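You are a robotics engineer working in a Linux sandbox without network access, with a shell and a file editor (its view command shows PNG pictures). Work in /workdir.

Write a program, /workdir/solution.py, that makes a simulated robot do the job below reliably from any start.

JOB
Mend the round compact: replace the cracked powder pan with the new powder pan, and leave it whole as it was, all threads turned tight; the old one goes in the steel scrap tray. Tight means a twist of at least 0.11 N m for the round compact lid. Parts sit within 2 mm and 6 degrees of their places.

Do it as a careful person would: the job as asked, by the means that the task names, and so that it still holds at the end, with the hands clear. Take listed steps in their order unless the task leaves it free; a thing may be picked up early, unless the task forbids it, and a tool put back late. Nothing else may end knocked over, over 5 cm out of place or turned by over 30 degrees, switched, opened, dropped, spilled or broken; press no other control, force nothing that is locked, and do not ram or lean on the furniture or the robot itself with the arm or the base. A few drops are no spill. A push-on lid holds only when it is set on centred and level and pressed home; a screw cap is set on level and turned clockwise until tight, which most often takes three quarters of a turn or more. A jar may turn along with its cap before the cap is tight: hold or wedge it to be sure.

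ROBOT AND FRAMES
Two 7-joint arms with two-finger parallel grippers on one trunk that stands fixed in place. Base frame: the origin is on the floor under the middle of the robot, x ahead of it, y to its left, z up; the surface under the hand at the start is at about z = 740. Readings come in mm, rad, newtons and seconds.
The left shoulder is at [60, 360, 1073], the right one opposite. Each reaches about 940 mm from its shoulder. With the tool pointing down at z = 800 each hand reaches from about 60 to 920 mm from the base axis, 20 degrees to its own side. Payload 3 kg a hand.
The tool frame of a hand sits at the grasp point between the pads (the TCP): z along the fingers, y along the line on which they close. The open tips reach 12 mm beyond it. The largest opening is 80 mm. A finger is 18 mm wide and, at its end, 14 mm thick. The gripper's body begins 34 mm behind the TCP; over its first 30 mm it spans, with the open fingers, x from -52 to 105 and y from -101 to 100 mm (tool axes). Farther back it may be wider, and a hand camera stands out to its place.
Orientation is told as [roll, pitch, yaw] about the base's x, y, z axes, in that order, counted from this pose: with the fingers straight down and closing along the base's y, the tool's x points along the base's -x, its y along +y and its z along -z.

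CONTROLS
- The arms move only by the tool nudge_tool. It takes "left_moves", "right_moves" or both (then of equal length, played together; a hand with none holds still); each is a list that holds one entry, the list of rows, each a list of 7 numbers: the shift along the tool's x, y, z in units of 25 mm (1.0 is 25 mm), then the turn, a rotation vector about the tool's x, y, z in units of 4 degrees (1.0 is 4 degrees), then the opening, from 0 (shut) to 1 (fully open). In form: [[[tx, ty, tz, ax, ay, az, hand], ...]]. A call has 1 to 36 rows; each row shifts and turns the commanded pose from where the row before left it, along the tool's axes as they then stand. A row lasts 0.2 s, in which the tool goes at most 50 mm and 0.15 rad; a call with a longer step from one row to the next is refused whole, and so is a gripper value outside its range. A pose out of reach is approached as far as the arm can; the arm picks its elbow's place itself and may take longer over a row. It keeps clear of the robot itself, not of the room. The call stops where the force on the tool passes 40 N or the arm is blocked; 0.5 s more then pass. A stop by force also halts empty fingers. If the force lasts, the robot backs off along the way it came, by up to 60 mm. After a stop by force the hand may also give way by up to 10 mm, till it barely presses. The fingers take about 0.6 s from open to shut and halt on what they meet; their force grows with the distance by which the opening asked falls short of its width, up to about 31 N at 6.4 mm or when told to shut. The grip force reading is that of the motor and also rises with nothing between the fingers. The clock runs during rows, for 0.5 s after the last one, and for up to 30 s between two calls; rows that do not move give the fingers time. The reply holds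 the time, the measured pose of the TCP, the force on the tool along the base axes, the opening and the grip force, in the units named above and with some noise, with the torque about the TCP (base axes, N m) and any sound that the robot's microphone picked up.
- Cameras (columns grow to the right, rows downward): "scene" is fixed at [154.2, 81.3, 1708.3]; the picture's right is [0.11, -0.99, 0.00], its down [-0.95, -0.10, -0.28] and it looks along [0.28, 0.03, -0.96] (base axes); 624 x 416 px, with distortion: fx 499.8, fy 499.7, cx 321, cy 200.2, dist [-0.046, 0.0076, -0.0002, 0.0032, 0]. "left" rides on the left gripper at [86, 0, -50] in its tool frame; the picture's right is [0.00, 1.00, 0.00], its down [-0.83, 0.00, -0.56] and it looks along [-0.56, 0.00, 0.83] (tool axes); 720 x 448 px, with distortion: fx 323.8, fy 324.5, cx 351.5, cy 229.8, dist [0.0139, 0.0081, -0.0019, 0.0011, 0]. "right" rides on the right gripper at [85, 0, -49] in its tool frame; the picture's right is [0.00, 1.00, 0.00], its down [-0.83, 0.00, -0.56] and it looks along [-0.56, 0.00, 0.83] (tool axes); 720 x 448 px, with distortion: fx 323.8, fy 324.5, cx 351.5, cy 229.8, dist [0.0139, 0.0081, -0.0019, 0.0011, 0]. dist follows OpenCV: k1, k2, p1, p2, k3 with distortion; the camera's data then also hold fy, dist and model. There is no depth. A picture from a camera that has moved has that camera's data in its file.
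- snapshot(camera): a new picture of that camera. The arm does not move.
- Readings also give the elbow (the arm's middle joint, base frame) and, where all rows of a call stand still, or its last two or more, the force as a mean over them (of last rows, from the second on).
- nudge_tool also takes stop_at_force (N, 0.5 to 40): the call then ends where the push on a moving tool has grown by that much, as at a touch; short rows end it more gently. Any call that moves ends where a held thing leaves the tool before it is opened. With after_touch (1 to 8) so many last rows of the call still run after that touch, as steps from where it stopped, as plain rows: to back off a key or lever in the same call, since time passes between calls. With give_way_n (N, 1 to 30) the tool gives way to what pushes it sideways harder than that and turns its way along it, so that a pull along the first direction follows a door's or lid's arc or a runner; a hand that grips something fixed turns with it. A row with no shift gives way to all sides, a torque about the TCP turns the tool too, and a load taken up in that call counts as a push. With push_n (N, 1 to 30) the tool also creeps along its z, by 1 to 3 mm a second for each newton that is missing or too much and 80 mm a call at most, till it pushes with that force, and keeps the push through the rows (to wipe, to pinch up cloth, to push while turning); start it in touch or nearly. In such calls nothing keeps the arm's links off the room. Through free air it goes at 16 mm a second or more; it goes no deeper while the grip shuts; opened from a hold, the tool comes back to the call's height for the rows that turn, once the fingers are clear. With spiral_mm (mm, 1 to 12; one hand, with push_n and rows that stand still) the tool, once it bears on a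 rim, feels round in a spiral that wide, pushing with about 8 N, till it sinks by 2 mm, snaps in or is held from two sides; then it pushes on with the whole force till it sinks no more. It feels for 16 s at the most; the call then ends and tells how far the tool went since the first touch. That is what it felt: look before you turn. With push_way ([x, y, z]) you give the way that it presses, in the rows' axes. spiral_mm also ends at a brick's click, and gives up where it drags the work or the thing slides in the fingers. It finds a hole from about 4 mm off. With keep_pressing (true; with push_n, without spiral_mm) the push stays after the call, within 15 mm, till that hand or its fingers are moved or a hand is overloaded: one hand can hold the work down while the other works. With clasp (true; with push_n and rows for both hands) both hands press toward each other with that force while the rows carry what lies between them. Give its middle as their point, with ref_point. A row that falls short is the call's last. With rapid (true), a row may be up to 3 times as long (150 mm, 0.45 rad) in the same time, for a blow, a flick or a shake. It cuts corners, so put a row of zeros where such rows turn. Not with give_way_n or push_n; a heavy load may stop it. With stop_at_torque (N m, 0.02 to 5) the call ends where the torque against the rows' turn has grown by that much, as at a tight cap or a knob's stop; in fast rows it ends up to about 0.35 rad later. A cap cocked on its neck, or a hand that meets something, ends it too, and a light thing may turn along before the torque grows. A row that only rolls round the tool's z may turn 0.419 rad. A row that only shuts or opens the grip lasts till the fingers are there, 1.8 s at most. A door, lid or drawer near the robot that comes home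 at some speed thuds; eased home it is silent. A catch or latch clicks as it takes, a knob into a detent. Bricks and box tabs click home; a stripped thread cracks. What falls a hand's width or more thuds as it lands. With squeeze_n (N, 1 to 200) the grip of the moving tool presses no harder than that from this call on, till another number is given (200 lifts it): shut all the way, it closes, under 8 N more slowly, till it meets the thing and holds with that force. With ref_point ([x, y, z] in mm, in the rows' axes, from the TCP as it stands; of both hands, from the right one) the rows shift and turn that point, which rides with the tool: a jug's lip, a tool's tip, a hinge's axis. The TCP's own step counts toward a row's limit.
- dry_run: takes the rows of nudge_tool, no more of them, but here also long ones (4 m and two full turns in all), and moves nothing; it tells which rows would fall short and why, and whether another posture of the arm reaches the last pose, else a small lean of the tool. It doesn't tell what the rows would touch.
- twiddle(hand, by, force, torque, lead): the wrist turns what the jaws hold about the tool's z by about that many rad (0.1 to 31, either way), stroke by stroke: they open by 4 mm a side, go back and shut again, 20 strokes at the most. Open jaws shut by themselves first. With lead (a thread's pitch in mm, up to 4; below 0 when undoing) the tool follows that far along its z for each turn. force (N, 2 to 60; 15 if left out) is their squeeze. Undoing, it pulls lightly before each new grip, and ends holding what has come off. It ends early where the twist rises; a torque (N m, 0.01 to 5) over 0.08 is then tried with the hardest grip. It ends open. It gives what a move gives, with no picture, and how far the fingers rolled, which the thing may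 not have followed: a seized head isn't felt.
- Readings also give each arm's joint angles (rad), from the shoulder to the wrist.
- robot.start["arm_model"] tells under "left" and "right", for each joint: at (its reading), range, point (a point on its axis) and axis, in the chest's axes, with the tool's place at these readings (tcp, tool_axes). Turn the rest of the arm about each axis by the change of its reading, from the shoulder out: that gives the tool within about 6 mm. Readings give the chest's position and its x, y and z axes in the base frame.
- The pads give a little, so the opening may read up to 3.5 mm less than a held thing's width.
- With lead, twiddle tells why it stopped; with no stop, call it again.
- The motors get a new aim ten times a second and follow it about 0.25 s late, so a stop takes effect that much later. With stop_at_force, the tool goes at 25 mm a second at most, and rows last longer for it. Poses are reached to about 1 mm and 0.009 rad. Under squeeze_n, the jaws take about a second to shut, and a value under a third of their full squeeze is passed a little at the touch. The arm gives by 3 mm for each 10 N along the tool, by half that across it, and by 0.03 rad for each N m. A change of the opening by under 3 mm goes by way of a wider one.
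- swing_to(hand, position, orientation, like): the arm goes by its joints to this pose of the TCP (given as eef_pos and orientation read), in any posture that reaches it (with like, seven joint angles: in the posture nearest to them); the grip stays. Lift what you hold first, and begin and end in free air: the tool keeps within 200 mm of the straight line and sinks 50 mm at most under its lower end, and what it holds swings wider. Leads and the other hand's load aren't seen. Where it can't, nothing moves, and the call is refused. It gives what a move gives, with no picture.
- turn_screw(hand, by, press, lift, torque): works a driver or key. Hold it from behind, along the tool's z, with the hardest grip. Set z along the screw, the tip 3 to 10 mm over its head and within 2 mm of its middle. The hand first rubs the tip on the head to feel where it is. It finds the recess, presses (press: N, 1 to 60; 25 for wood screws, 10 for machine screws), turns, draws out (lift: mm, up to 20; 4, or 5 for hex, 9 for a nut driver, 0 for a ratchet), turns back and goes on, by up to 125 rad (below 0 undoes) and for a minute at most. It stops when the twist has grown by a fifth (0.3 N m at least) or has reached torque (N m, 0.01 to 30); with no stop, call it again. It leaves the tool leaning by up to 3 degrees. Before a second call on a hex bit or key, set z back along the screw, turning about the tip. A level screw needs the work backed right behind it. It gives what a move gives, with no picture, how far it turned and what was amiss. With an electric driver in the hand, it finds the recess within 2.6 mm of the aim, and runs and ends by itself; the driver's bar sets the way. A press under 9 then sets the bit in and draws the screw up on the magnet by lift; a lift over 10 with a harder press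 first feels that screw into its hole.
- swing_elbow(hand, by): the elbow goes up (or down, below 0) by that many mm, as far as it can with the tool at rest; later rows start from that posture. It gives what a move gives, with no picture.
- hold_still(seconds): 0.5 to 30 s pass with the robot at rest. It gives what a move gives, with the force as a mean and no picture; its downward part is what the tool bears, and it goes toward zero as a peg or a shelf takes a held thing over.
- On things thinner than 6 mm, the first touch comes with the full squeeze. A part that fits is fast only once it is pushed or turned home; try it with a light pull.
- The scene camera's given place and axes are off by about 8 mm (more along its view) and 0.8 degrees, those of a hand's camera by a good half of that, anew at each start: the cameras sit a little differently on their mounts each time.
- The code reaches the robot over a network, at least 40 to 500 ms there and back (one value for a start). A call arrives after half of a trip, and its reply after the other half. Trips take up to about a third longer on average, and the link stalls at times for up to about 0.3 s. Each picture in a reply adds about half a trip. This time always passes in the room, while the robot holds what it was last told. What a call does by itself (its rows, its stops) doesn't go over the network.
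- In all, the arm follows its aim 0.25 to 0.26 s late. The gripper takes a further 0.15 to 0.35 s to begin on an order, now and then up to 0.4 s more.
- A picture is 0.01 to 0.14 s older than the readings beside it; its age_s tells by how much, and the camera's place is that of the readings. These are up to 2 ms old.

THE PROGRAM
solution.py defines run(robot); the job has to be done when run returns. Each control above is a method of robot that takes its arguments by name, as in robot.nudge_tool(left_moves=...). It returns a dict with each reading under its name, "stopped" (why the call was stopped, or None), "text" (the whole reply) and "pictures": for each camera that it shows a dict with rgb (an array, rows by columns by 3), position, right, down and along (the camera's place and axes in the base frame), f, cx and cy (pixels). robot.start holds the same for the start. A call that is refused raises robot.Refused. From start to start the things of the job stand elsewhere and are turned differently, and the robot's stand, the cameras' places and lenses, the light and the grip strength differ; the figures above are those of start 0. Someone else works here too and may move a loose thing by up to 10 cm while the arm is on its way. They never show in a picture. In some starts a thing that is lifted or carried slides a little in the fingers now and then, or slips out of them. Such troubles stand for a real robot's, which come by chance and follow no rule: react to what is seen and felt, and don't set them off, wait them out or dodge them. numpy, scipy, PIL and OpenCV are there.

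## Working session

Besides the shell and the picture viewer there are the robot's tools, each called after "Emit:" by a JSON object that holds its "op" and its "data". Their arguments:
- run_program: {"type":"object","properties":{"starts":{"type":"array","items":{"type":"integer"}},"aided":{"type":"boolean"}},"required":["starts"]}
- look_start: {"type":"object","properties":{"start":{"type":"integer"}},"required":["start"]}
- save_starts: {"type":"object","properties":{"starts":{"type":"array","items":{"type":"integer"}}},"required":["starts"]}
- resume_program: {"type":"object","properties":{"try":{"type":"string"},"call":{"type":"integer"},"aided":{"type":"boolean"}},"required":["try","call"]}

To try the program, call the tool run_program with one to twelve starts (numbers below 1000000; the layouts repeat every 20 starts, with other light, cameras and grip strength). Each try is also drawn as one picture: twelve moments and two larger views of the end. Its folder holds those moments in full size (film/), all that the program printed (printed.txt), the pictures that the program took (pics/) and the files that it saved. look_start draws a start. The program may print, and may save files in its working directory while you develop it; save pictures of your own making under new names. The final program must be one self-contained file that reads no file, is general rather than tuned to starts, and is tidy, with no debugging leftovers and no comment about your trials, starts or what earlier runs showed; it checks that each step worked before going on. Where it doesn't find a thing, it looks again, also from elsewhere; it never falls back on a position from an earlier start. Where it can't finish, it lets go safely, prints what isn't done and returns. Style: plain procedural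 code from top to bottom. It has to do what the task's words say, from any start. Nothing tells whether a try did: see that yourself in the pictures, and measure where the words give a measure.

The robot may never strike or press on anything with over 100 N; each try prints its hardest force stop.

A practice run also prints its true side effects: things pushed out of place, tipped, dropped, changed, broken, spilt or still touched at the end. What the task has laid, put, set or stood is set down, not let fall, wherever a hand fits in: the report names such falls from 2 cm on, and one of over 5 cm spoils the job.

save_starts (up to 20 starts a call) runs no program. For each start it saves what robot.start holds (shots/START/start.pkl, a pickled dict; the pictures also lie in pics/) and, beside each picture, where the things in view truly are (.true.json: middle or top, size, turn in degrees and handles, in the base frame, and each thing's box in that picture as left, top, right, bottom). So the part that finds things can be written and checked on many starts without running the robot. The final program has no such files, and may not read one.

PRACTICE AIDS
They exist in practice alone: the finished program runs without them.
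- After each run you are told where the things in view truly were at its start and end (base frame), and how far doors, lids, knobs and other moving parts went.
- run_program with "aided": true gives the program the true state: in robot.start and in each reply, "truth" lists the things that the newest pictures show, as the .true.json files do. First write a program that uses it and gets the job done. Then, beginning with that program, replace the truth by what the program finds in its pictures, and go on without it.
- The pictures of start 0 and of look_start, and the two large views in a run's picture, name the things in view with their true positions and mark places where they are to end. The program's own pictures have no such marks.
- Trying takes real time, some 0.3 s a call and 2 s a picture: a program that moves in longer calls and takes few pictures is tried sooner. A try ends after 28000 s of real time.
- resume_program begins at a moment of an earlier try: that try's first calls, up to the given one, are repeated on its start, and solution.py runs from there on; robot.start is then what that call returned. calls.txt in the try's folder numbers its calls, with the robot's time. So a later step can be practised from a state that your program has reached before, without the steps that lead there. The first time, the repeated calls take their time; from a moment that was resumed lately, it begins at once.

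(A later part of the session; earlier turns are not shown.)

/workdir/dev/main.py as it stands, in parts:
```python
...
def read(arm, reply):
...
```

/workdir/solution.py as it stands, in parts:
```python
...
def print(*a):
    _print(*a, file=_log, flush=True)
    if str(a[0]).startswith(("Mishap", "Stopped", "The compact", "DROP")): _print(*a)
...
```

Emit:
{"op": "run_program", "data": {"starts": [102,112,113,114,115,116,117,118,119,100,107,108], "aided": true}}

```text
start 102: the program ran to its end; ended at 566 s after 343 calls; force stops 0; side effects: none; picture: runs/050_start102/film.png
truly, at the start (base frame, mm): round compact base middle [531.0, 46.0, 760.0], turned -104.0 degrees; new powder pan middle [444.0, 7.0, 758.0], turned 17.0 degrees; round compact lid middle [531.0, 46.0, 780.0], turned -104.0 degrees; scrap tray top [561.0, 179.0, 756.0], turned -91.0 degrees; steel scrap tray middle [561.0, 179.0, 759.0], turned -91.0 degrees; repairs work board middle [489.0, 15.0, 746.0], turned -91.0 degrees; compact leaflet middle [795.0, 55.0, 873.0], turned -95.0 degrees
truly, at the end (base frame, mm): round compact base middle [541.0, 38.0, 760.0], turned -108.0 degrees; round compact lid middle [541.0, 38.0, 780.0], turned -53.0 degrees; cracked powder pan middle [560.0, 180.0, 762.0], turned -147.0 degrees; scrap tray top [561.0, 178.0, 756.0], turned -91.0 degrees; steel scrap tray middle [561.0, 178.0, 759.0], turned -91.0 degrees; compact leaflet middle [795.0, 55.0, 873.0], turned -95.0 degrees; repairs work board middle [489.0, 14.0, 746.0], turned -91.0 degrees; pink face cloth middle [406.0, -715.0, 761.0]; black sock tray middle [635.0, -475.0, 757.0], turned -90.0 degrees; white guest towel middle [596.0, -700.0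, 757.0]
The compact is mended and the cracked pan is in the scrap tray.

start 112: the program ran to its end; ended at 545 s after 343 calls; force stops 0; side effects: none; picture: runs/050_start112/film.png
truly, at the start (base frame, mm): round compact base middle [361.0, 5.0, 760.0], turned -53.0 degrees; new powder pan middle [404.0, -149.0, 758.0], turned -136.0 degrees; round compact lid middle [361.0, 5.0, 780.0], turned -53.0 degrees; scrap tray top [501.0, 124.0, 756.0], turned -17.0 degrees; black sock tray middle [635.0, -375.0, 757.0], turned -90.0 degrees; steel scrap tray middle [501.0, 124.0, 759.0], turned -17.0 degrees; compact leaflet middle [829.0, 103.0, 873.0], turned -105.0 degrees; repairs work board middle [478.0, 44.0, 746.0], turned -91.0 degrees
truly, at the end (base frame, mm): round compact base middle [370.0, 1.0, 760.0], turned -55.0 degrees; round compact lid middle [370.0, 1.0, 780.0], turned -2.0 degrees; cracked powder pan middle [500.0, 124.0, 762.0], turned -19.0 degrees; scrap tray top [502.0, 124.0, 756.0], turned -17.0 degrees; steel scrap tray middle [502.0, 124.0, 759.0], turned -17.0 degrees; repairs work board middle [479.0, 44.0, 746.0], turned -91.0 degrees; compact leaflet middle [829.0, 103.0, 873.0], turned -105.0 degrees; pink face cloth middle [406.0, -615.0, 761.0]; white guest towel middle [596.0, -600.0, 757.0]; black sock tray middle [635.0, -375.0, 757.0], turned -90.0 degrees
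The compact is mended and the cracked pan is in the scrap tray.

start 113: the program ran to its end; ended at 792 s after 407 calls; force stops 0; side effects: none; picture: runs/050_start113/film.png
truly, at the start (base frame, mm): round compact base middle [563.0, -164.0, 760.0], turned -51.0 degrees; new powder pan middle [484.0, 23.0, 758.0], turned 135.0 degrees; round compact lid middle [563.0, -164.0, 780.0], turned -51.0 degrees; scrap tray top [612.0, 3.0, 756.0], turned 117.0 degrees; steel scrap tray middle [612.0, 3.0, 759.0], turned 117.0 degrees; repairs work board middle [526.0, -9.0, 746.0], turned -92.0 degrees; black sock tray middle [685.0, -475.0, 757.0], turned -90.0 degrees; compact leaflet middle [823.0, -20.0, 873.0], turned -93.0 degrees; pink face cloth middle [456.0, -715.0, 761.0]; white guest towel middle [646.0, -700.0, 757.0]
truly, at the end (base frame, mm): round compact base middle [570.0, -161.0, 760.0], turned -51.0 degrees; new powder pan middle [570.0, -161.0, 770.0], turned 137.0 degrees; powder puff middle [571.0, -161.0, 785.0], turned -52.0 degrees; gold bezel middle [570.0, -161.0, 776.0], turned -151.0 degrees; round compact lid middle [570.0, -161.0, 780.0], turned 5.0 degrees; cracked powder pan middle [611.0, 4.0, 762.0], turned -61.0 degrees; scrap tray top [612.0, 4.0, 756.0], turned 117.0 degrees; steel scrap tray middle [612.0, 4.0, 759.0], turned 117.0 degrees; repairs work board middle [527.0, -9.0, 746.0], turned -92.0 degrees; compact leaflet middle [823.0, -20.0, 873.0], turned -93.0 degrees
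Mishap: the fingers closed to 0 mm, which isn't the new pan.
The compact is mended and the cracked pan is in the scrap tray.

start 114: the program ran to its end; ended at 680 s after 378 calls; force stops 0; side effects: none; picture: runs/050_start114/film.png
truly, at the start (base frame, mm): round compact base middle [577.0, -129.0, 760.0], turned -31.0 degrees; new powder pan middle [473.0, -50.0, 758.0], turned -22.0 degrees; round compact lid middle [577.0, -129.0, 780.0], turned -31.0 degrees; scrap tray top [547.0, 95.0, 756.0], turned -168.0 degrees; steel scrap tray middle [547.0, 95.0, 759.0], turned -168.0 degrees; repairs work board middle [541.0, 17.0, 746.0], turned -89.0 degrees; black sock tray middle [685.0, -425.0, 757.0], turned -90.0 degrees; compact leaflet middle [857.0, 107.0, 873.0], turned -90.0 degrees
truly, at the end (base frame, mm): round compact base middle [586.0, -125.0, 760.0], turned -34.0 degrees; new powder pan middle [586.0, -126.0, 770.0], turned 2.0 degrees; powder puff middle [587.0, -125.0, 785.0], turned -33.0 degrees; round compact lid middle [586.0, -125.0, 780.0], turned 9.0 degrees; cracked powder pan middle [547.0, 95.0, 762.0], turned -43.0 degrees; scrap tray top [547.0, 95.0, 756.0], turned -168.0 degrees; steel scrap tray middle [547.0, 95.0, 759.0], turned -168.0 degrees; repairs work board middle [541.0, 17.0, 746.0], turned -89.0 degrees; compact leaflet middle [857.0, 107.0, 873.0], turned -90.0 degrees
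Mishap: the fingers closed to 0 mm, which isn't the puff.
The compact is mended and the cracked pan is in the scrap tray.

start 115: the program ran to its end; ended at 535 s after 327 calls; force stops 0; side effects: none; picture: runs/050_start115/film.png
truly, at the start (base frame, mm): round compact base middle [474.0, 72.0, 760.0], turned -121.0 degrees; new powder pan middle [482.0, -42.0, 758.0], turned -42.0 degrees; round compact lid middle [474.0, 72.0, 780.0], turned -121.0 degrees; scrap tray top [496.0, 215.0, 756.0], turned -116.0 degrees; steel scrap tray middle [496.0, 215.0, 759.0], turned -116.0 degrees; repairs work board middle [474.0, 131.0, 746.0], turned -89.0 degrees; compact leaflet middle [820.0, 145.0, 873.0], turned -83.0 degrees
truly, at the end (base frame, mm): round compact base middle [485.0, 65.0, 760.0], turned -125.0 degrees; round compact lid middle [485.0, 65.0, 780.0], turned -100.0 degrees; cracked powder pan middle [495.0, 211.0, 762.0], turned -104.0 degrees; scrap tray top [496.0, 214.0, 756.0], turned -116.0 degrees; steel scrap tray middle [496.0, 214.0, 759.0], turned -116.0 degrees; repairs work board middle [474.0, 131.0, 746.0], turned -89.0 degrees; compact leaflet middle [820.0, 145.0, 873.0], turned -83.0 degrees; pink face cloth middle [406.0, -615.0, 761.0]; white guest towel middle [596.0, -600.0, 757.0]; black sock tray middle [635.0, -375.0, 757.0], turned -90.0 degrees
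The compact is mended and the cracked pan is in the scrap tray.

start 116: the program ran to its end; ended at 698 s after 373 calls; force stops 0; side effects: none; picture: runs/050_start116/film.png
truly, at the start (base frame, mm): round compact base middle [473.0, 3.0, 760.0], turned -77.0 degrees; new powder pan middle [402.0, 39.0, 758.0], turned 88.0 degrees; round compact lid middle [473.0, 3.0, 780.0], turned -77.0 degrees; scrap tray top [509.0, 143.0, 756.0], turned -91.0 degrees; steel scrap tray middle [509.0, 143.0, 759.0], turned -91.0 degrees; compact leaflet middle [783.0, 55.0, 873.0], turned -106.0 degrees; black sock tray middle [585.0, -525.0, 757.0], turned -90.0 degrees; repairs work board middle [437.0, -21.0, 746.0], turned -91.0 degrees
truly, at the end (base frame, mm): round compact base middle [481.0, -3.0, 760.0], turned -81.0 degrees; round compact lid middle [481.0, -3.0, 780.0], turned -13.0 degrees; cracked powder pan middle [512.0, 142.0, 762.0], turned -120.0 degrees; scrap tray top [510.0, 143.0, 756.0], turned -91.0 degrees; steel scrap tray middle [510.0, 143.0, 759.0], turned -91.0 degrees; repairs work board middle [438.0, -21.0, 746.0], turned -91.0 degrees; compact leaflet middle [783.0, 55.0, 873.0], turned -106.0 degrees; black sock tray middle [585.0, -525.0, 757.0], turned -90.0 degrees; pink face cloth middle [356.0, -765.0, 761.0]; white guest towel middle [546.0, -750.0, 757.0]
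Mishap: the fingers closed to 0 mm, which isn't the bezel.
The compact is mended and the cracked pan is in the scrap tray.

start 117: the program ran to its end; ended at 610 s after 308 calls; force stops 0; side effects: none; picture: runs/050_start117/film.png
truly, at the start (base frame, mm): round compact base middle [377.0, 29.0, 760.0], turned -109.0 degrees; new powder pan middle [515.0, -26.0, 758.0], turned -12.0 degrees; round compact lid middle [377.0, 29.0, 780.0], turned -109.0 degrees; scrap tray top [514.0, 163.0, 756.0], turned -92.0 degrees; compact leaflet middle [734.0, -88.0, 873.0], turned -88.0 degrees; steel scrap tray middle [514.0, 163.0, 759.0], turned -92.0 degrees; repairs work board middle [438.0, 1.0, 746.0], turned -92.0 degrees; black sock tray middle [585.0, -475.0, 757.0], turned -90.0 degrees
truly, at the end (base frame, mm): round compact base middle [383.0, 23.0, 760.0], turned -111.0 degrees; round compact lid middle [383.0, 23.0, 780.0], turned -58.0 degrees; cracked powder pan middle [515.0, 162.0, 762.0], turned -150.0 degrees; scrap tray top [514.0, 163.0, 756.0], turned -92.0 degrees; steel scrap tray middle [514.0, 163.0, 759.0], turned -92.0 degrees; repairs work board middle [438.0, 1.0, 746.0], turned -92.0 degrees; compact leaflet middle [734.0, -88.0, 873.0], turned -88.0 degrees; black sock tray middle [585.0, -475.0, 757.0], turned -90.0 degrees; pink face cloth middle [356.0, -715.0, 761.0]; white guest towel middle [546.0, -700.0, 757.0]
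The compact is mended and the cracked pan is in the scrap tray.

start 118: the program ran to its end; ended at 600 s after 321 calls; force stops 0; side effects: none; picture: runs/050_start118/film.png
truly, at the start (base frame, mm): round compact base middle [614.0, -107.0, 760.0], turned -95.0 degrees; new powder pan middle [540.0, -30.0, 758.0], turned -137.0 degrees; round compact lid middle [614.0, -107.0, 780.0], turned -95.0 degrees; scrap tray top [614.0, -255.0, 756.0], turned -109.0 degrees; compact leaflet middle [886.0, 70.0, 873.0], turned -96.0 degrees; steel scrap tray middle [614.0, -255.0, 759.0], turned -109.0 degrees; repairs work board middle [579.0, -76.0, 746.0], turned -90.0 degrees; black sock tray middle [735.0, -525.0, 757.0], turned -90.0 degrees
truly, at the end (base frame, mm): round compact base middle [625.0, -104.0, 760.0], turned -97.0 degrees; new powder pan middle [624.0, -104.0, 770.0], turned -143.0 degrees; powder puff middle [624.0, -104.0, 785.0], turned -97.0 degrees; gold bezel middle [625.0, -104.0, 776.0], turned -97.0 degrees; round compact lid middle [625.0, -104.0, 780.0], turned -42.0 degrees; cracked powder pan middle [610.0, -252.0, 762.0], turned -61.0 degrees; scrap tray top [614.0, -254.0, 756.0], turned -109.0 degrees; steel scrap tray middle [614.0, -254.0, 759.0], turned -109.0 degrees; repairs work board middle [579.0, -75.0, 746.0], turned -90.0 degrees; black sock tray middle [735.0, -525.0, 757.0], turned -90.0 degrees; compact leaflet middle [886.0, 70.0, 873.0], turned -96.0 degrees
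The compact is mended and the cracked pan is in the scrap tray.

start 119: the program ran to its end; ended at 659 s after 316 calls; force stops 0; side effects: none; picture: runs/050_start119/film.png
truly, at the start (base frame, mm): round compact base middle [352.0, -4.0, 760.0], turned -125.0 degrees; new powder pan middle [454.0, -107.0, 758.0], turned 135.0 degrees; round compact lid middle [352.0, -4.0, 780.0], turned -125.0 degrees; scrap tray top [498.0, 58.0, 756.0], turned -161.0 degrees; steel scrap tray middle [498.0, 58.0, 759.0], turned -161.0 degrees; compact leaflet middle [754.0, 16.0, 873.0], turned -96.0 degrees; black sock tray middle [585.0, -475.0, 757.0], turned -90.0 degrees; repairs work board middle [445.0, -10.0, 746.0], turned -90.0 degrees
truly, at the end (base frame, mm): round compact base middle [356.0, 6.0, 760.0], turned -126.0 degrees; new powder pan middle [355.0, 6.0, 770.0], turned 99.0 degrees; powder puff middle [355.0, 5.0, 785.0], turned -127.0 degrees; gold bezel middle [356.0, 6.0, 776.0], turned -111.0 degrees; round compact lid middle [356.0, 6.0, 780.0], turned -77.0 degrees; cracked powder pan middle [498.0, 57.0, 762.0], turned -135.0 degrees; scrap tray top [498.0, 58.0, 756.0], turned -161.0 degrees; steel scrap tray middle [498.0, 58.0, 759.0], turned -161.0 degrees; repairs work board middle [445.0, -10.0, 746.0], turned -90.0 degrees; compact leaflet middle [754.0, 16.0, 873.0], turned -96.0 degrees
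The compact is mended and the cracked pan is in the scrap tray.

start 100: the program ran to its end; ended at 566 s after 336 calls; force stops 0; side effects: none; picture: runs/050_start100/film.png
truly, at the start (base frame, mm): round compact base middle [388.0, 12.0, 760.0], turned -130.0 degrees; new powder pan middle [397.0, 104.0, 758.0], turned 2.0 degrees; round compact lid middle [388.0, 12.0, 780.0], turned -130.0 degrees; scrap tray top [504.0, 231.0, 756.0], turned -90.0 degrees; steel scrap tray middle [504.0, 231.0, 759.0], turned -90.0 degrees; compact leaflet middle [739.0, 70.0, 873.0], turned -96.0 degrees; repairs work board middle [434.0, 66.0, 746.0], turned -90.0 degrees; black sock tray middle [585.0, -425.0, 757.0], turned -90.0 degrees
truly, at the end (base frame, mm): round compact base middle [396.0, 2.0, 760.0], turned -132.0 degrees; round compact lid middle [396.0, 2.0, 780.0], turned -107.0 degrees; cracked powder pan middle [506.0, 227.0, 762.0], turned 172.0 degrees; scrap tray top [504.0, 231.0, 756.0], turned -90.0 degrees; steel scrap tray middle [504.0, 231.0, 759.0], turned -90.0 degrees; repairs work board middle [434.0, 66.0, 746.0], turned -90.0 degrees; compact leaflet middle [739.0, 70.0, 873.0], turned -96.0 degrees; pink face cloth middle [356.0, -665.0, 761.0]; black sock tray middle [585.0, -425.0, 757.0], turned -90.0 degrees; white guest towel middle [546.0, -650.0, 757.0]
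The compact is mended and the cracked pan is in the scrap tray.

start 107: the program ran to its end; ended at 591 s after 350 calls; force stops 0; side effects: none; picture: runs/050_start107/film.png
truly, at the start (base frame, mm): round compact base middle [437.0, -19.0, 760.0], turned -95.0 degrees; new powder pan middle [416.0, -190.0, 758.0], turned -81.0 degrees; round compact lid middle [437.0, -19.0, 780.0], turned -95.0 degrees; scrap tray top [561.0, -46.0, 756.0], turned -47.0 degrees; repairs work board middle [491.0, -57.0, 746.0], turned -91.0 degrees; steel scrap tray middle [561.0, -46.0, 759.0], turned -47.0 degrees; black sock tray middle [635.0, -475.0, 757.0], turned -90.0 degrees; compact leaflet middle [793.0, -36.0, 873.0], turned -91.0 degrees
truly, at the end (base frame, mm): round compact base middle [443.0, -11.0, 760.0], turned -96.0 degrees; new powder pan middle [443.0, -10.0, 770.0], turned -57.0 degrees; powder puff middle [443.0, -11.0, 785.0], turned -96.0 degrees; gold bezel middle [443.0, -11.0, 776.0], turned -95.0 degrees; round compact lid middle [443.0, -11.0, 780.0], turned -58.0 degrees; cracked powder pan middle [561.0, -48.0, 762.0], turned -76.0 degrees; scrap tray top [561.0, -46.0, 756.0], turned -47.0 degrees; steel scrap tray middle [561.0, -46.0, 759.0], turned -47.0 degrees; compact leaflet middle [793.0, -36.0, 873.0], turned -91.0 degrees; repairs work board middle [491.0, -57.0, 746.0], turned -91.0 degrees
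The compact is mended and the cracked pan is in the scrap tray.

start 108: the program ran to its end; ended at 788 s after 392 calls; force stops 0; side effects: none; picture: runs/050_start108/film.png
truly, at the start (base frame, mm): round compact base middle [645.0, -150.0, 760.0], turned -46.0 degrees; new powder pan middle [504.0, -288.0, 758.0], turned 9.0 degrees; round compact lid middle [645.0, -150.0, 780.0], turned -46.0 degrees; scrap tray top [596.0, -9.0, 756.0], turned 12.0 degrees; steel scrap tray middle [596.0, -9.0, 759.0], turned 12.0 degrees; repairs work board middle [584.0, -67.0, 746.0], turned -86.0 degrees; black sock tray middle [735.0, -525.0, 757.0], turned -90.0 degrees
truly, at the end (base frame, mm): round compact base middle [656.0, -144.0, 760.0], turned -45.0 degrees; new powder pan middle [657.0, -145.0, 770.0], turned 7.0 degrees; powder puff middle [657.0, -144.0, 785.0], turned -44.0 degrees; gold bezel middle [656.0, -144.0, 776.0], turned -46.0 degrees; round compact lid middle [656.0, -144.0, 780.0], turned 4.0 degrees; cracked powder pan middle [593.0, -10.0, 762.0], turned -72.0 degrees; scrap tray top [596.0, -8.0, 756.0], turned 12.0 degrees; steel scrap tray middle [596.0, -8.0, 759.0], turned 12.0 degrees; repairs work board middle [584.0, -66.0, 746.0], turned -86.0 degrees; compact leaflet middle [922.0, -47.0, 873.0], turned -91.0 degrees
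Mishap: the new pan slipped in the fingers or out of them.
Mishap: the arm was stopped on its way.
DROP new pan [506.0, -294.0, 758.0] tilt 0 call 177
The compact is mended and the cracked pan is in the scrap tray.
```

```bash
cd /workdir; grep -H "^END" runs/050_*/trace.txt | cut -c10-; for f in runs/050_*/trace.txt; do echo $f $(grep -c "release>stay" $f) $(grep -c "press_home>touch" $f) $(grep -c "slip_over>shift" $f); done; grep -n -B8 -A8 "arm was stopped" runs/050_start108/trace.txt | cut -c1-260
```

```text
start100/trace.txt:END pan [0, 0] z770 t0 y128 bezel [0, 0] z776 t0 y-30 puff [1, 0] z785 t0 y0 lid [0, 0] z780 t0 y25
start102/trace.txt:END pan [0, 0] z770 t0 y101 bezel [0, 0] z776 t0 y0 puff [1, 0] z785 t0 y0 lid [0, 0] z780 t0 y55
start107/trace.txt:END pan [0, 1] z770 t0 y39 bezel [0, 0] z776 t0 y1 puff [0, 0] z785 t0 y0 lid [0, 0] z780 t0 y38
start108/trace.txt:END pan [1, -1] z770 t0 y52 bezel [0, 0] z776 t0 y-1 puff [1, 0] z785 t0 y1 lid [0, 0] z780 t0 y49
start112/trace.txt:END pan [0, -1] z770 t0 y-88 bezel [0, 0] z776 t0 y1 puff [0, 0] z785 t0 y-1 lid [0, 0] z780 t0 y53
start113/trace.txt:END pan [0, 0] z770 t0 y-172 bezel [0, 0] z776 t0 y-100 puff [1, 0] z785 t0 y-1 lid [0, 0] z780 t0 y56
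start114/trace.txt:END pan [0, -1] z770 t0 y36 puff [1, 0] z785 t0 y1 lid [0, 0] z780 t0 y43
start115/trace.txt:END pan [0, 0] z770 t0 y76 bezel [0, 0] z776 t0 y-15 puff [0, 0] z785 t0 y2 lid [0, 0] z780 t0 y25
start116/trace.txt:END pan [0, 0] z770 t0 y164 bezel [0, 0] z776 t0 y0 puff [0, 0] z785 t0 y1 lid [0, 0] z780 t0 y68
start117/trace.txt:END pan [0, 1] z770 t0 y93 bezel [0, 0] z776 t0 y0 puff [0, 1] z785 t0 y0 lid [0, 0] z780 t0 y53
start118/trace.txt:END pan [-1, 0] z770 t0 y-46 bezel [0, 0] z776 t0 y0 puff [-1, 0] z785 t0 y0 lid [0, 0] z780 t0 y55
start119/trace.txt:END pan [-1, 0] z770 t0 y-135 bezel [0, 0] z776 t0 y15 puff [-1, -1] z785 t0 y-1 lid [0, 0] z780 t0 y49
runs/050_start100/trace.txt 0 3 1
runs/050_start102/trace.txt 1 4 1
runs/050_start107/trace.txt 0 3 1
runs/050_start108/trace.txt 0 3 1
runs/050_start112/trace.txt 1 3 1
runs/050_start113/trace.txt 0 3 1
runs/050_start114/trace.txt 0 3 1
runs/050_start115/trace.txt 1 3 1
runs/050_start116/trace.txt 0 3 1
runs/050_start117/trace.txt 0 3 1
runs/050_start118/trace.txt 0 3 1
runs/050_start119/trace.txt 0 3 1
191-   163 put_in>seat>pick>sink>shift 329.6 [504.0, -287.6, 772.1] 0 F [-0.2, 0.0, 0.6] T -0.03 w 56.2 0.1
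192-   164 put_in>seat>pick>sink>settle>shift 330.6 [504.2, -287.6, 770.2] 0 F [0.4, 0.8, 0.1] T 0.03 w 56.2 0.1
193-   165 put_in>seat>pick>sink>settle>shift 331.6 [504.3, -288.7, 770.0] 0 F [-0.1, 0.7, -0.2] T -0.02 w 56.2 0.0
194-   166 put_in>seat>pick>sink>settle>shift 332.7 [504.4, -288.5, 771.2] 0 F [0.7, -0.2, -0.7] T 0.02 w 56.2 0.0
195-   167 put_in>seat>pick>stay 334.1 [504.5, -288.5, 771.1] 0 F [0.7, 0.2, 0.5] T 0.0 w 37.9 43.5
196-   168 put_in>seat>pick>fly 335.8 [504.5, -289.1, 811.6] 0 F [-0.4, -0.2, -0.1] T 0.02 w 0.2 30.6
197-Mishap: the new pan slipped in the fingers or out of them.
198-   169 recover>fly 336.8 [504.0, -288.6, 811.3] 0 F [-0.5, 0.6, 0.0] T 0.01 w 0.2 30.1 stopped in row 1 (right hand): the held thing left the tool; the commanded pose is now the measured one
199:Mishap: the arm was stopped on its way.
200-   170 recover>let_go>stay 337.8 [504.1, -288.7, 811.3] 0 F [-0.5, 0.3, -0.3] T -0.02 w 0.2 30.7
201-   171 recover>let_go>stay 339.5 [504.1, -288.7, 811.3] 0 F [0.1, -1.5, -0.9] T 0.03 w 2.0 0.1
202-   172 recover>let_go>stay 340.7 [504.1, -288.7, 811.3] 0 F [0.3, 0.3, -0.7] T -0.02 w 6.0 0.1
203-   173 recover>let_go>stay 342.1 [504.1, -288.7, 811.3] 0 F [0.3, 0.2, 0.3] T -0.01 w 26.3 0.0
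204-   174 recover>fly 343.6 [504.0, -289.8, 836.8] 0 F [0.2, 0.0, 0.1] T -0.02 w 26.3 0.0
205-   175 look_round>travel>fly 346.8 [503.2, -287.6, 1052.7] 0 F [-0.2, 0.0, -0.1] T -0.01 w 26.3 0.1
206-   176 look_round>travel>fly 350.3 [583.1, -68.4, 1052.6] 0 F [-1.0, 0.8, -0.6] T -0.03 w 26.3 0.0
207-      truth new powder pan [506.0, -294.0, 758.0] tilt 0
```

```bash
cd /workdir && for s in 102 112 115; do echo == $s; grep -B9 -A9 "release>stay" runs/050_start$s/trace.txt | cut -c1-170; done
```

```text
== 102
   292 close>put_in>seat>release>let_go>stay 466.8 [536.7, 41.7, 797.7] 0 F [0.9, 0.0, -1.7] T -0.02 w 58.2 4.5
   293 close>put_in>seat>release>let_go>stay 468.1 [536.7, 41.7, 797.7] 0 F [-0.8, 0.1, 0.0] T 0.01 w 75.5 0.0
   294 close>put_in>seat>release>let_go>stay 468.9 [536.7, 41.7, 797.7] 0 F [0.3, 0.5, 0.0] T 0.02 w 75.5 0.1
      truth round compact base [536.0, 48.0, 760.0] tilt 0
      truth new powder pan [536.0, 48.0, 770.0] tilt 0
      truth powder puff [536.0, 48.0, 785.0] tilt 0
      truth gold bezel [536.0, 48.0, 776.0] tilt 0
      truth round compact lid [536.0, 48.0, 784.0] tilt 0
   295 close>put_in>seat>release>look picture 46
   296 close>put_in>seat>release>stay 470.8 [536.6, 41.3, 797.8] 0 F [-0.6, 0.5, 0.5] T -0.01 w 57.6 42.8
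   297 close>put_in>seat>release>let_go>stay 472.4 [536.6, 41.2, 797.8] 0 F [0.6, 0.8, 0.1] T 0.05 w 58.5 4.8
   298 close>put_in>seat>release>let_go>stay 473.7 [536.6, 41.2, 797.8] 0 F [-0.1, -0.2, -0.2] T 0.0 w 75.8 0.0
   299 close>put_in>seat>release>let_go>stay 474.5 [536.6, 41.2, 797.8] 0 F [1.0, -0.5, -0.4] T 0.0 w 75.8 0.0
      truth round compact base [535.0, 41.0, 760.0] tilt 0
      truth new powder pan [535.0, 41.0, 770.0] tilt 0
      truth powder puff [536.0, 41.0, 785.0] tilt 0
      truth gold bezel [535.0, 41.0, 776.0] tilt 0
      truth round compact lid [535.0, 41.0, 784.0] tilt 0
   300 close>put_in>seat>release>look picture 47
== 112
   280 close>put_in>seat>release>let_go>stay 439.5 [364.7, 4.5, 797.6] 0 F [0.2, 0.6, 0.0] T 0.0 w 58.3 4.4
   281 close>put_in>seat>release>let_go>stay 440.7 [364.7, 4.5, 797.6] 0 F [0.1, 0.0, -0.1] T 0.02 w 75.1 0.0
   282 close>put_in>seat>release>let_go>stay 441.4 [364.7, 4.5, 797.6] 0 F [-0.2, 0.9, -0.1] T -0.01 w 75.1 0.0
      truth round compact base [364.0, 11.0, 760.0] tilt 0
      truth new powder pan [364.0, 11.0, 770.0] tilt 0
      truth powder puff [364.0, 12.0, 785.0] tilt 0
      truth gold bezel [364.0, 11.0, 776.0] tilt 0
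      truth round compact lid [364.0, 11.0, 784.0] tilt 0
   283 close>put_in>seat>release>look picture 46
   284 close>put_in>seat>release>stay 443.3 [364.7, 4.5, 797.6] 0 F [-0.1, -0.2, -0.8] T 0.0 w 57.6 39.9
   285 close>put_in>seat>release>let_go>stay 444.9 [364.7, 4.5, 797.6] 0 F [0.0, 0.0, -0.6] T 0.0 w 58.2 4.4
   286 close>put_in>seat>release>let_go>stay 446.0 [364.8, 4.5, 797.7] 0 F [-0.3, -0.3, 0.5] T 0.01 w 75.3 0.0
   287 close>put_in>seat>release>let_go>stay 446.8 [364.8, 4.5, 797.7] 0 F [-0.5, 0.2, 0.5] T 0.01 w 75.3 0.1
      truth round compact base [364.0, 5.0, 760.0] tilt 0
      truth new powder pan [364.0, 4.0, 770.0] tilt 0
      truth powder puff [364.0, 5.0, 785.0] tilt 0
      truth gold bezel [364.0, 5.0, 776.0] tilt 0
      truth round compact lid [364.0, 5.0, 784.0] tilt 0
   288 close>put_in>seat>release>look picture 47
== 115
   279 close>put_in>seat>release>let_go>stay 438.6 [477.3, 69.8, 797.2] 0 F [0.1, -0.4, -0.1] T 0.04 w 58.4 2.6
   280 close>put_in>seat>release>let_go>stay 439.8 [477.3, 69.8, 797.2] 0 F [0.3, 0.8, 1.4] T -0.05 w 75.2 0.1
   281 close>put_in>seat>release>let_go>stay 440.5 [477.3, 69.8, 797.2] 0 F [-0.2, 0.8, -1.2] T 0.01 w 75.2 0.1
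      truth round compact base [478.0, 77.0, 760.0] tilt 0
      truth new powder pan [478.0, 77.0, 770.0] tilt 0
      truth powder puff [478.0, 76.0, 785.0] tilt 0
      truth gold bezel [478.0, 77.0, 776.0] tilt 0
      truth round compact lid [478.0, 77.0, 784.0] tilt 0
   282 close>put_in>seat>release>look picture 46
   283 close>put_in>seat>release>stay 442.6 [477.4, 69.9, 797.3] 0 F [-0.6, 0.1, -0.8] T 0.04 w 57.4 27.8
   284 close>put_in>seat>release>let_go>stay 444.2 [477.3, 69.9, 797.2] 0 F [0.1, 1.0, -0.6] T -0.02 w 58.3 3.1
   285 close>put_in>seat>release>let_go>stay 445.4 [477.4, 69.9, 797.2] 0 F [0.0, -0.4, -0.1] T -0.01 w 75.2 0.1
   286 close>put_in>seat>release>let_go>stay 446.1 [477.3, 69.9, 797.2] 0 F [0.9, 0.6, 0.3] T -0.02 w 75.2 0.1
      truth round compact base [478.0, 70.0, 760.0] tilt 0
      truth new powder pan [478.0, 69.0, 770.0] tilt 0
      truth powder puff [478.0, 70.0, 785.0] tilt 0
      truth gold bezel [478.0, 70.0, 776.0] tilt 0
      truth round compact lid [478.0, 70.0, 784.0] tilt 0
   287 close>put_in>seat>release>look picture 47
```

```bash
cd /workdir && cp dev/main.py solution.py && awk 'length>120{print FILENAME": "FNR": "length}' solution.py; python3 -m py_compile solution.py; grep -n -i "truth\|open(\|pickle\|debug\|trial" solution.py; wc -l solution.py; python3 - <<'E'
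import ast,re
src=open('/workdir/solution.py').read()
t=ast.parse(src)
names=[n.name for n in t.body if isinstance(n,(ast.FunctionDef,ast.ClassDef))]
for n in t.body:
    if isinstance(n,ast.Assign):
        for x in ast.walk(n.targets[0]):
            if isinstance(x,ast.Name): names.append(x.id)
print([n for n in names if len(re.findall(r'\b'+n+r'\b',src))<2])
E
```

```text
893 solution.py
['run']
```

Emit:
{"op": "run_program", "data": {"starts": [2000,2001,2002,2003,2004,2005,2006,2007,2008,2009]}}

```text
start 2000: the program ran to its end; ended at 742 s after 356 calls; force stops 0; side effects: none; picture: runs/051_start2000/film.png
truly, at the start (base frame, mm): round compact base middle [388.0, 12.0, 760.0], turned -129.0 degrees; new powder pan middle [397.0, 104.0, 758.0], turned 2.0 degrees; round compact lid middle [388.0, 12.0, 780.0], turned -129.0 degrees; scrap tray top [504.0, 231.0, 756.0], turned -90.0 degrees; steel scrap tray middle [504.0, 231.0, 759.0], turned -90.0 degrees; compact leaflet middle [739.0, 70.0, 873.0], turned -96.0 degrees; repairs work board middle [434.0, 66.0, 746.0], turned -90.0 degrees
truly, at the end (base frame, mm): round compact base middle [396.0, 4.0, 760.0], turned -131.0 degrees; round compact lid middle [396.0, 4.0, 780.0], turned -64.0 degrees; cracked powder pan middle [500.0, 233.0, 762.0], turned -170.0 degrees; scrap tray top [504.0, 231.0, 756.0], turned -90.0 degrees; steel scrap tray middle [504.0, 231.0, 759.0], turned -90.0 degrees; repairs work board middle [434.0, 66.0, 746.0], turned -90.0 degrees; compact leaflet middle [739.0, 70.0, 873.0], turned -96.0 degrees; pink face cloth middle [356.0, -665.0, 761.0]; black sock tray middle [585.0, -425.0, 757.0], turned -90.0 degrees; white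 guest towel middle [546.0, -650.0, 757.0]
Mishap: the fingers closed to 0 mm, which isn't the bezel.
The compact is mended and the cracked pan is in the scrap tray.

start 2001: the program ran to its end; ended at 648 s after 313 calls; force stops 0; side effects: none; picture: runs/051_start2001/film.png
truly, at the start (base frame, mm): round compact base middle [378.0, -9.0, 760.0], turned -121.0 degrees; new powder pan middle [391.0, -160.0, 758.0], turned 150.0 degrees; round compact lid middle [378.0, -9.0, 780.0], turned -121.0 degrees; scrap tray top [497.0, 64.0, 756.0], turned -172.0 degrees; steel scrap tray middle [497.0, 64.0, 759.0], turned -172.0 degrees; compact leaflet middle [742.0, -32.0, 873.0], turned -89.0 degrees; repairs work board middle [445.0, 40.0, 746.0], turned -90.0 degrees; black sock tray middle [585.0, -425.0, 757.0], turned -90.0 degrees
truly, at the end (base frame, mm): round compact base middle [387.0, -1.0, 760.0], turned -123.0 degrees; new powder pan middle [388.0, -2.0, 770.0], turned -156.0 degrees; round compact lid middle [387.0, -1.0, 780.0], turned -86.0 degrees; cracked powder pan middle [498.0, 64.0, 762.0], turned -147.0 degrees; scrap tray top [497.0, 64.0, 756.0], turned -172.0 degrees; steel scrap tray middle [497.0, 64.0, 759.0], turned -172.0 degrees; repairs work board middle [445.0, 40.0, 746.0], turned -90.0 degrees; compact leaflet middle [742.0, -32.0, 873.0], turned -89.0 degrees
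The compact is mended and the cracked pan is in the scrap tray.

start 2002: the program ran to its end; ended at 692 s after 407 calls; force stops 0; side effects: none; picture: runs/051_start2002/film.png
truly, at the start (base frame, mm): round compact base middle [531.0, 46.0, 760.0], turned -104.0 degrees; new powder pan middle [444.0, 7.0, 758.0], turned 17.0 degrees; round compact lid middle [531.0, 46.0, 780.0], turned -104.0 degrees; scrap tray top [561.0, 178.0, 756.0], turned -91.0 degrees; steel scrap tray middle [561.0, 178.0, 759.0], turned -91.0 degrees; repairs work board middle [489.0, 14.0, 746.0], turned -91.0 degrees; compact leaflet middle [795.0, 55.0, 873.0], turned -95.0 degrees; black sock tray middle [635.0, -475.0, 757.0], turned -90.0 degrees
truly, at the end (base frame, mm): round compact base middle [543.0, 43.0, 760.0], turned -109.0 degrees; round compact lid middle [543.0, 43.0, 780.0], turned -53.0 degrees; cracked powder pan middle [561.0, 176.0, 762.0], turned -146.0 degrees; scrap tray top [561.0, 178.0, 756.0], turned -91.0 degrees; steel scrap tray middle [561.0, 178.0, 759.0], turned -91.0 degrees; repairs work board middle [489.0, 14.0, 746.0], turned -91.0 degrees; compact leaflet middle [795.0, 55.0, 873.0], turned -95.0 degrees; pink face cloth middle [406.0, -715.0, 761.0]; black sock tray middle [635.0, -475.0, 757.0], turned -90.0 degrees; white guest towel middle [596.0, -700.0, 757.0]
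Mishap: the cracked pan slipped in the fingers or out of them.
The compact is mended and the cracked pan is in the scrap tray.

start 2003: the program ran to its end; ended at 525 s after 328 calls; force stops 0; side effects: none; picture: runs/051_start2003/film.png
truly, at the start (base frame, mm): round compact base middle [456.0, 24.0, 760.0], turned -50.0 degrees; new powder pan middle [309.0, -133.0, 758.0], turned 121.0 degrees; round compact lid middle [456.0, 24.0, 780.0], turned -50.0 degrees; scrap tray top [435.0, 159.0, 756.0], turned 145.0 degrees; steel scrap tray middle [435.0, 159.0, 759.0], turned 145.0 degrees; compact leaflet middle [774.0, -17.0, 873.0], turned -77.0 degrees; repairs work board middle [431.0, 74.0, 746.0], turned -94.0 degrees; black sock tray middle [585.0, -475.0, 757.0], turned -90.0 degrees
truly, at the end (base frame, mm): round compact base middle [466.0, 17.0, 760.0], turned -54.0 degrees; round compact lid middle [466.0, 17.0, 780.0], turned 14.0 degrees; cracked powder pan middle [436.0, 160.0, 762.0], turned -18.0 degrees; scrap tray top [435.0, 158.0, 756.0], turned 145.0 degrees; steel scrap tray middle [435.0, 158.0, 759.0], turned 145.0 degrees; repairs work board middle [432.0, 74.0, 746.0], turned -94.0 degrees; compact leaflet middle [774.0, -17.0, 873.0], turned -77.0 degrees; black sock tray middle [585.0, -475.0, 757.0], turned -90.0 degrees; pink face cloth middle [356.0, -715.0, 761.0]; white guest towel middle [546.0, -700.0, 757.0]
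The compact is mended and the cracked pan is in the scrap tray.

start 2004: the program ran to its end; ended at 548 s after 321 calls; force stops 0; side effects: none; picture: runs/051_start2004/film.png
truly, at the start (base frame, mm): round compact base middle [570.0, -99.0, 760.0], turned -112.0 degrees; new powder pan middle [653.0, -89.0, 758.0], turned -99.0 degrees; round compact lid middle [570.0, -99.0, 780.0], turned -112.0 degrees; scrap tray top [662.0, 136.0, 756.0], turned -94.0 degrees; steel scrap tray middle [662.0, 136.0, 759.0], turned -94.0 degrees; repairs work board middle [581.0, -24.0, 746.0], turned -94.0 degrees; black sock tray middle [735.0, -525.0, 757.0], turned -90.0 degrees; compact leaflet middle [933.0, 17.0, 873.0], turned -92.0 degrees
truly, at the end (base frame, mm): round compact base middle [576.0, -102.0, 760.0], turned -110.0 degrees; round compact lid middle [576.0, -102.0, 780.0], turned -56.0 degrees; cracked powder pan middle [663.0, 134.0, 762.0], turned -153.0 degrees; scrap tray top [662.0, 135.0, 756.0], turned -94.0 degrees; steel scrap tray middle [662.0, 135.0, 759.0], turned -94.0 degrees; repairs work board middle [581.0, -24.0, 746.0], turned -94.0 degrees; compact leaflet middle [933.0, 17.0, 873.0], turned -92.0 degrees; pink face cloth middle [506.0, -765.0, 761.0]
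The compact is mended and the cracked pan is in the scrap tray.

start 2005: the program ran to its end; ended at 760 s after 412 calls; force stops 0; side effects: none; picture: runs/051_start2005/film.png
truly, at the start (base frame, mm): round compact base middle [486.0, 24.0, 760.0], turned -60.0 degrees; new powder pan middle [521.0, -107.0, 758.0], turned 100.0 degrees; round compact lid middle [486.0, 24.0, 780.0], turned -60.0 degrees; scrap tray top [502.0, 152.0, 756.0], turned -22.0 degrees; steel scrap tray middle [502.0, 152.0, 759.0], turned -22.0 degrees; compact leaflet middle [868.0, 188.0, 873.0], turned -90.0 degrees; repairs work board middle [523.0, 80.0, 746.0], turned -92.0 degrees; black sock tray middle [685.0, -375.0, 757.0], turned -90.0 degrees
truly, at the end (base frame, mm): round compact base middle [496.0, 17.0, 760.0], turned -63.0 degrees; round compact lid middle [496.0, 17.0, 780.0], turned -40.0 degrees; cracked powder pan middle [502.0, 150.0, 762.0], turned -26.0 degrees; scrap tray top [502.0, 152.0, 756.0], turned -22.0 degrees; steel scrap tray middle [502.0, 152.0, 759.0], turned -22.0 degrees; repairs work board middle [524.0, 79.0, 746.0], turned -92.0 degrees; pink face cloth middle [456.0, -615.0, 761.0]; compact leaflet middle [868.0, 188.0, 873.0], turned -90.0 degrees; white guest towel middle [646.0, -600.0, 757.0]
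Mishap: the fingers closed to 7 mm, which isn't the bezel.
The compact is mended and the cracked pan is in the scrap tray.

start 2006: the program ran to its end; ended at 1162 s after 553 calls; force stops 0; side effects: none; picture: runs/051_start2006/film.png
truly, at the start (base frame, mm): round compact base middle [502.0, -39.0, 760.0], turned -124.0 degrees; new powder pan middle [352.0, 35.0, 758.0], turned -12.0 degrees; round compact lid middle [502.0, -39.0, 780.0], turned -124.0 degrees; scrap tray top [498.0, 179.0, 756.0], turned -88.0 degrees; steel scrap tray middle [498.0, 179.0, 759.0], turned -88.0 degrees; black sock tray middle [585.0, -475.0, 757.0], turned -90.0 degrees; compact leaflet middle [758.0, -24.0, 873.0], turned -89.0 degrees
truly, at the end (base frame, mm): round compact base middle [504.0, -45.0, 760.0], turned -119.0 degrees; powder puff middle [504.0, -45.0, 785.0], turned -120.0 degrees; gold bezel middle [504.0, -45.0, 776.0], turned -120.0 degrees; round compact lid middle [648.0, -27.0, 756.0], turned -132.0 degrees; compact leaflet middle [774.0, -24.0, 873.0], turned -89.0 degrees; repairs work board middle [433.0, 12.0, 746.0], turned -88.0 degrees; black sock tray middle [585.0, -475.0, 757.0], turned -90.0 degrees; pink face cloth middle [356.0, -715.0, 761.0]; white guest towel middle [546.0, -700.0, 757.0]
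Mishap: the lid doesn't sit right.
Mishap: the fingers closed to 55 mm, which isn't the lid.
Mishap: the fingers closed to 55 mm, which isn't the lid.
Mishap: the fingers closed to 55 mm, which isn't the lid.
Mishap: the fingers closed to 55 mm, which isn't the lid.
Mishap: the fingers closed to 54 mm, which isn't the lid.
Mishap: the fingers closed to 0 mm, which isn't the lid.
Mishap: the lid wasn't found.
Stopped: the lid wasn't found. Not done: screw the lid tight, see that the cracked pan is still in the tray.

start 2007: the program ran to its end; ended at 550 s after 332 calls; force stops 0; side effects: none; picture: runs/051_start2007/film.png
truly, at the start (base frame, mm): round compact base middle [437.0, -19.0, 760.0], turned -95.0 degrees; new powder pan middle [416.0, -190.0, 758.0], turned -81.0 degrees; round compact lid middle [437.0, -19.0, 780.0], turned -95.0 degrees; scrap tray top [561.0, -46.0, 756.0], turned -47.0 degrees; compact leaflet middle [793.0, -36.0, 873.0], turned -91.0 degrees; steel scrap tray middle [561.0, -46.0, 759.0], turned -47.0 degrees; repairs work board middle [491.0, -57.0, 746.0], turned -91.0 degrees; black sock tray middle [635.0, -475.0, 757.0], turned -90.0 degrees
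truly, at the end (base frame, mm): round compact base middle [444.0, -16.0, 760.0], turned -95.0 degrees; new powder pan middle [444.0, -17.0, 770.0], turned -72.0 degrees; round compact lid middle [444.0, -16.0, 780.0], turned 6.0 degrees; cracked powder pan middle [559.0, -45.0, 762.0], turned -91.0 degrees; scrap tray top [561.0, -46.0, 756.0], turned -47.0 degrees; steel scrap tray middle [561.0, -46.0, 759.0], turned -47.0 degrees; compact leaflet middle [793.0, -36.0, 873.0], turned -91.0 degrees; repairs work board middle [491.0, -57.0, 746.0], turned -91.0 degrees
The compact is mended and the cracked pan is in the scrap tray.

start 2008: the program ran to its end; ended at 560 s after 342 calls; force stops 0; side effects: none; picture: runs/051_start2008/film.png
truly, at the start (base frame, mm): round compact base middle [645.0, -150.0, 760.0], turned -46.0 degrees; new powder pan middle [504.0, -288.0, 758.0], turned 9.0 degrees; round compact lid middle [645.0, -150.0, 780.0], turned -46.0 degrees; scrap tray top [596.0, -9.0, 756.0], turned 12.0 degrees; steel scrap tray middle [596.0, -9.0, 759.0], turned 12.0 degrees; repairs work board middle [584.0, -67.0, 746.0], turned -86.0 degrees; black sock tray middle [735.0, -525.0, 757.0], turned -90.0 degrees; compact leaflet middle [922.0, -47.0, 873.0], turned -91.0 degrees
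truly, at the end (base frame, mm): round compact base middle [652.0, -146.0, 760.0], turned -46.0 degrees; new powder pan middle [652.0, -146.0, 770.0], turned 4.0 degrees; round compact lid middle [652.0, -146.0, 780.0], turned 7.0 degrees; cracked powder pan middle [594.0, -10.0, 762.0], turned -74.0 degrees; scrap tray top [596.0, -8.0, 756.0], turned 12.0 degrees; steel scrap tray middle [596.0, -8.0, 759.0], turned 12.0 degrees; repairs work board middle [584.0, -66.0, 746.0], turned -86.0 degrees; compact leaflet middle [922.0, -47.0, 873.0], turned -91.0 degrees
The compact is mended and the cracked pan is in the scrap tray.

start 2009: the program ran to its end; ended at 493 s after 297 calls; force stops 0; side effects: none; picture: runs/051_start2009/film.png
truly, at the start (base frame, mm): round compact base middle [459.0, -77.0, 760.0], turned -42.0 degrees; new powder pan middle [380.0, -64.0, 758.0], turned 177.0 degrees; round compact lid middle [459.0, -77.0, 780.0], turned -42.0 degrees; scrap tray top [423.0, 57.0, 756.0], turned -54.0 degrees; steel scrap tray middle [423.0, 57.0, 759.0], turned -54.0 degrees; repairs work board middle [477.0, -22.0, 746.0], turned -89.0 degrees; compact leaflet middle [826.0, 34.0, 873.0], turned -71.0 degrees; black sock tray middle [635.0, -475.0, 757.0], turned -90.0 degrees
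truly, at the end (base frame, mm): round compact base middle [466.0, -70.0, 760.0], turned -44.0 degrees; new powder pan middle [466.0, -71.0, 770.0], turned 172.0 degrees; round compact lid middle [466.0, -70.0, 780.0], turned 20.0 degrees; cracked powder pan middle [423.0, 57.0, 762.0], turned -54.0 degrees; scrap tray top [423.0, 58.0, 756.0], turned -54.0 degrees; steel scrap tray middle [423.0, 58.0, 759.0], turned -54.0 degrees; repairs work board middle [477.0, -22.0, 746.0], turned -89.0 degrees; compact leaflet middle [826.0, 34.0, 873.0], turned -71.0 degrees
The compact is mended and the cracked pan is in the scrap tray.
```

View /workdir/runs/051_start2006/film.png

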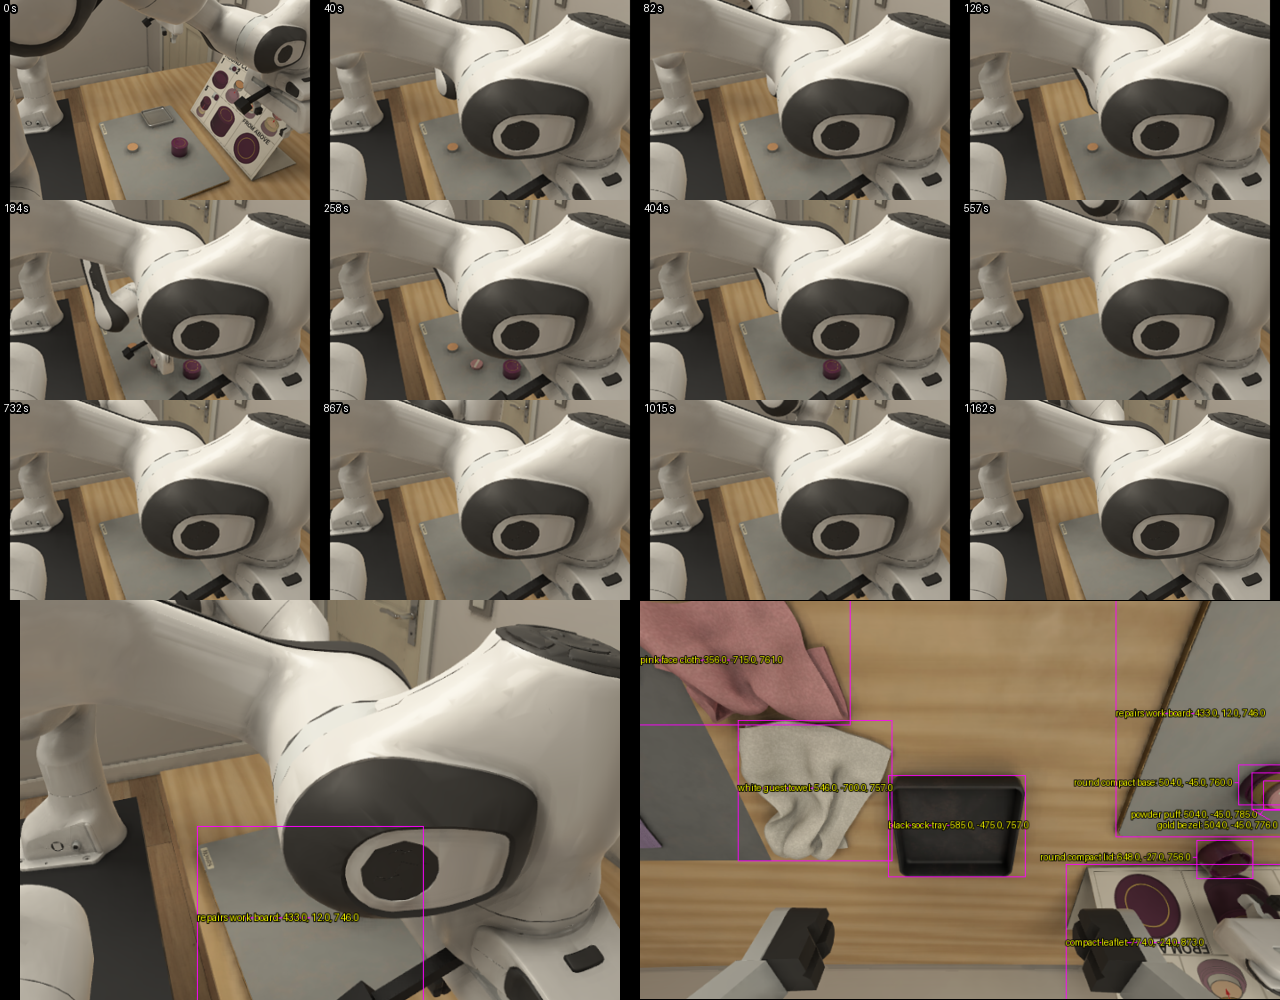

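```bash
cd /workdir; ls runs/051_start2006 runs/051_start2006/pics | head -150 | tr '\n' ' '; sed -n 1,3p runs/051_start2006/calls.txt | cut -c1-300; wc -l runs/051_start2006/calls.txt
```

```text
runs/051_start2006: calls.txt film film.png pics printed.txt solution.py  runs/051_start2006/pics: 000_left.json 000_left.png 000_right.json 000_right.png 000_scene.json 000_scene.png 003_left.json 003_left.png 007_right.json 007_right.png 013_left.json 013_left.png 016_left.json 016_left.png 019_left.json 019_left.png 022_left.json 022_left.png 024_left.json 024_left.png 029_left.json 029_left.png 045_left.json 045_left.png 065_left.json 065_left.png 078_left.json 078_left.png 096_left.json 096_left.png 100_left.json 100_left.png 102_left.json 102_left.png 121_left.json 121_left.png 125_left.json 125_left.png 127_left.json 127_left.png 147_left.json 147_left.png 150_left.json 150_left.png 153_left.json 153_left.png 157_left.json 157_left.png 174_left.json 174_left.png 178_left.json 178_left.png 181_left.json 181_left.png 184_left.json 184_left.png 186_left.json 186_left.png 195_left.json 195_left.png 210_left.json 210_left.png 213_left.json 213_left.png 215_left.json 215_left.png 217_left.json 217_left.png 219_left.json 219_left.png 231_left.json 231_left.png 243_left.json 243_left.png 246_left.json 246_left.png 248_left.json 248_left.png 251_left.json 251_left.png 253_left.json 253_left.png 261_left.json 261_left.png 279_left.json 279_left.png 283_left.json 283_left.png 293_left.json 293_left.png 295_left.json 295_left.png 303_left.json 303_left.png 312_left.json 312_left.png 323_left.json 323_left.png 326_left.json 326_left.png 328_left.json 328_left.png 331_left.json 331_left.png 335_left.json 335_left.png 338_left.json 338_left.png 341_left.json 341_left.png 345_left.json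 345_left.png 348_left.json 348_left.png 351_left.json 351_left.png 356_left.json 356_left.png 359_left.json 359_left.png 362_left.json 362_left.png 365_left.json 365_left.png 367_left.json 367_left.png 371_left.json 371_left.png 374_left.json 374_left.png 377_left.json 377_left.png 379_left.json 379_left.png 400_left.json 400_left.png 404_left.json 404_left.png 407_left.json 407_left.png 410_left.json 1 1.3 s nudge_tool
2 3.9 s nudge_tool
3 4.1 s snapshot
553 runs/051_start2006/calls.txt
```

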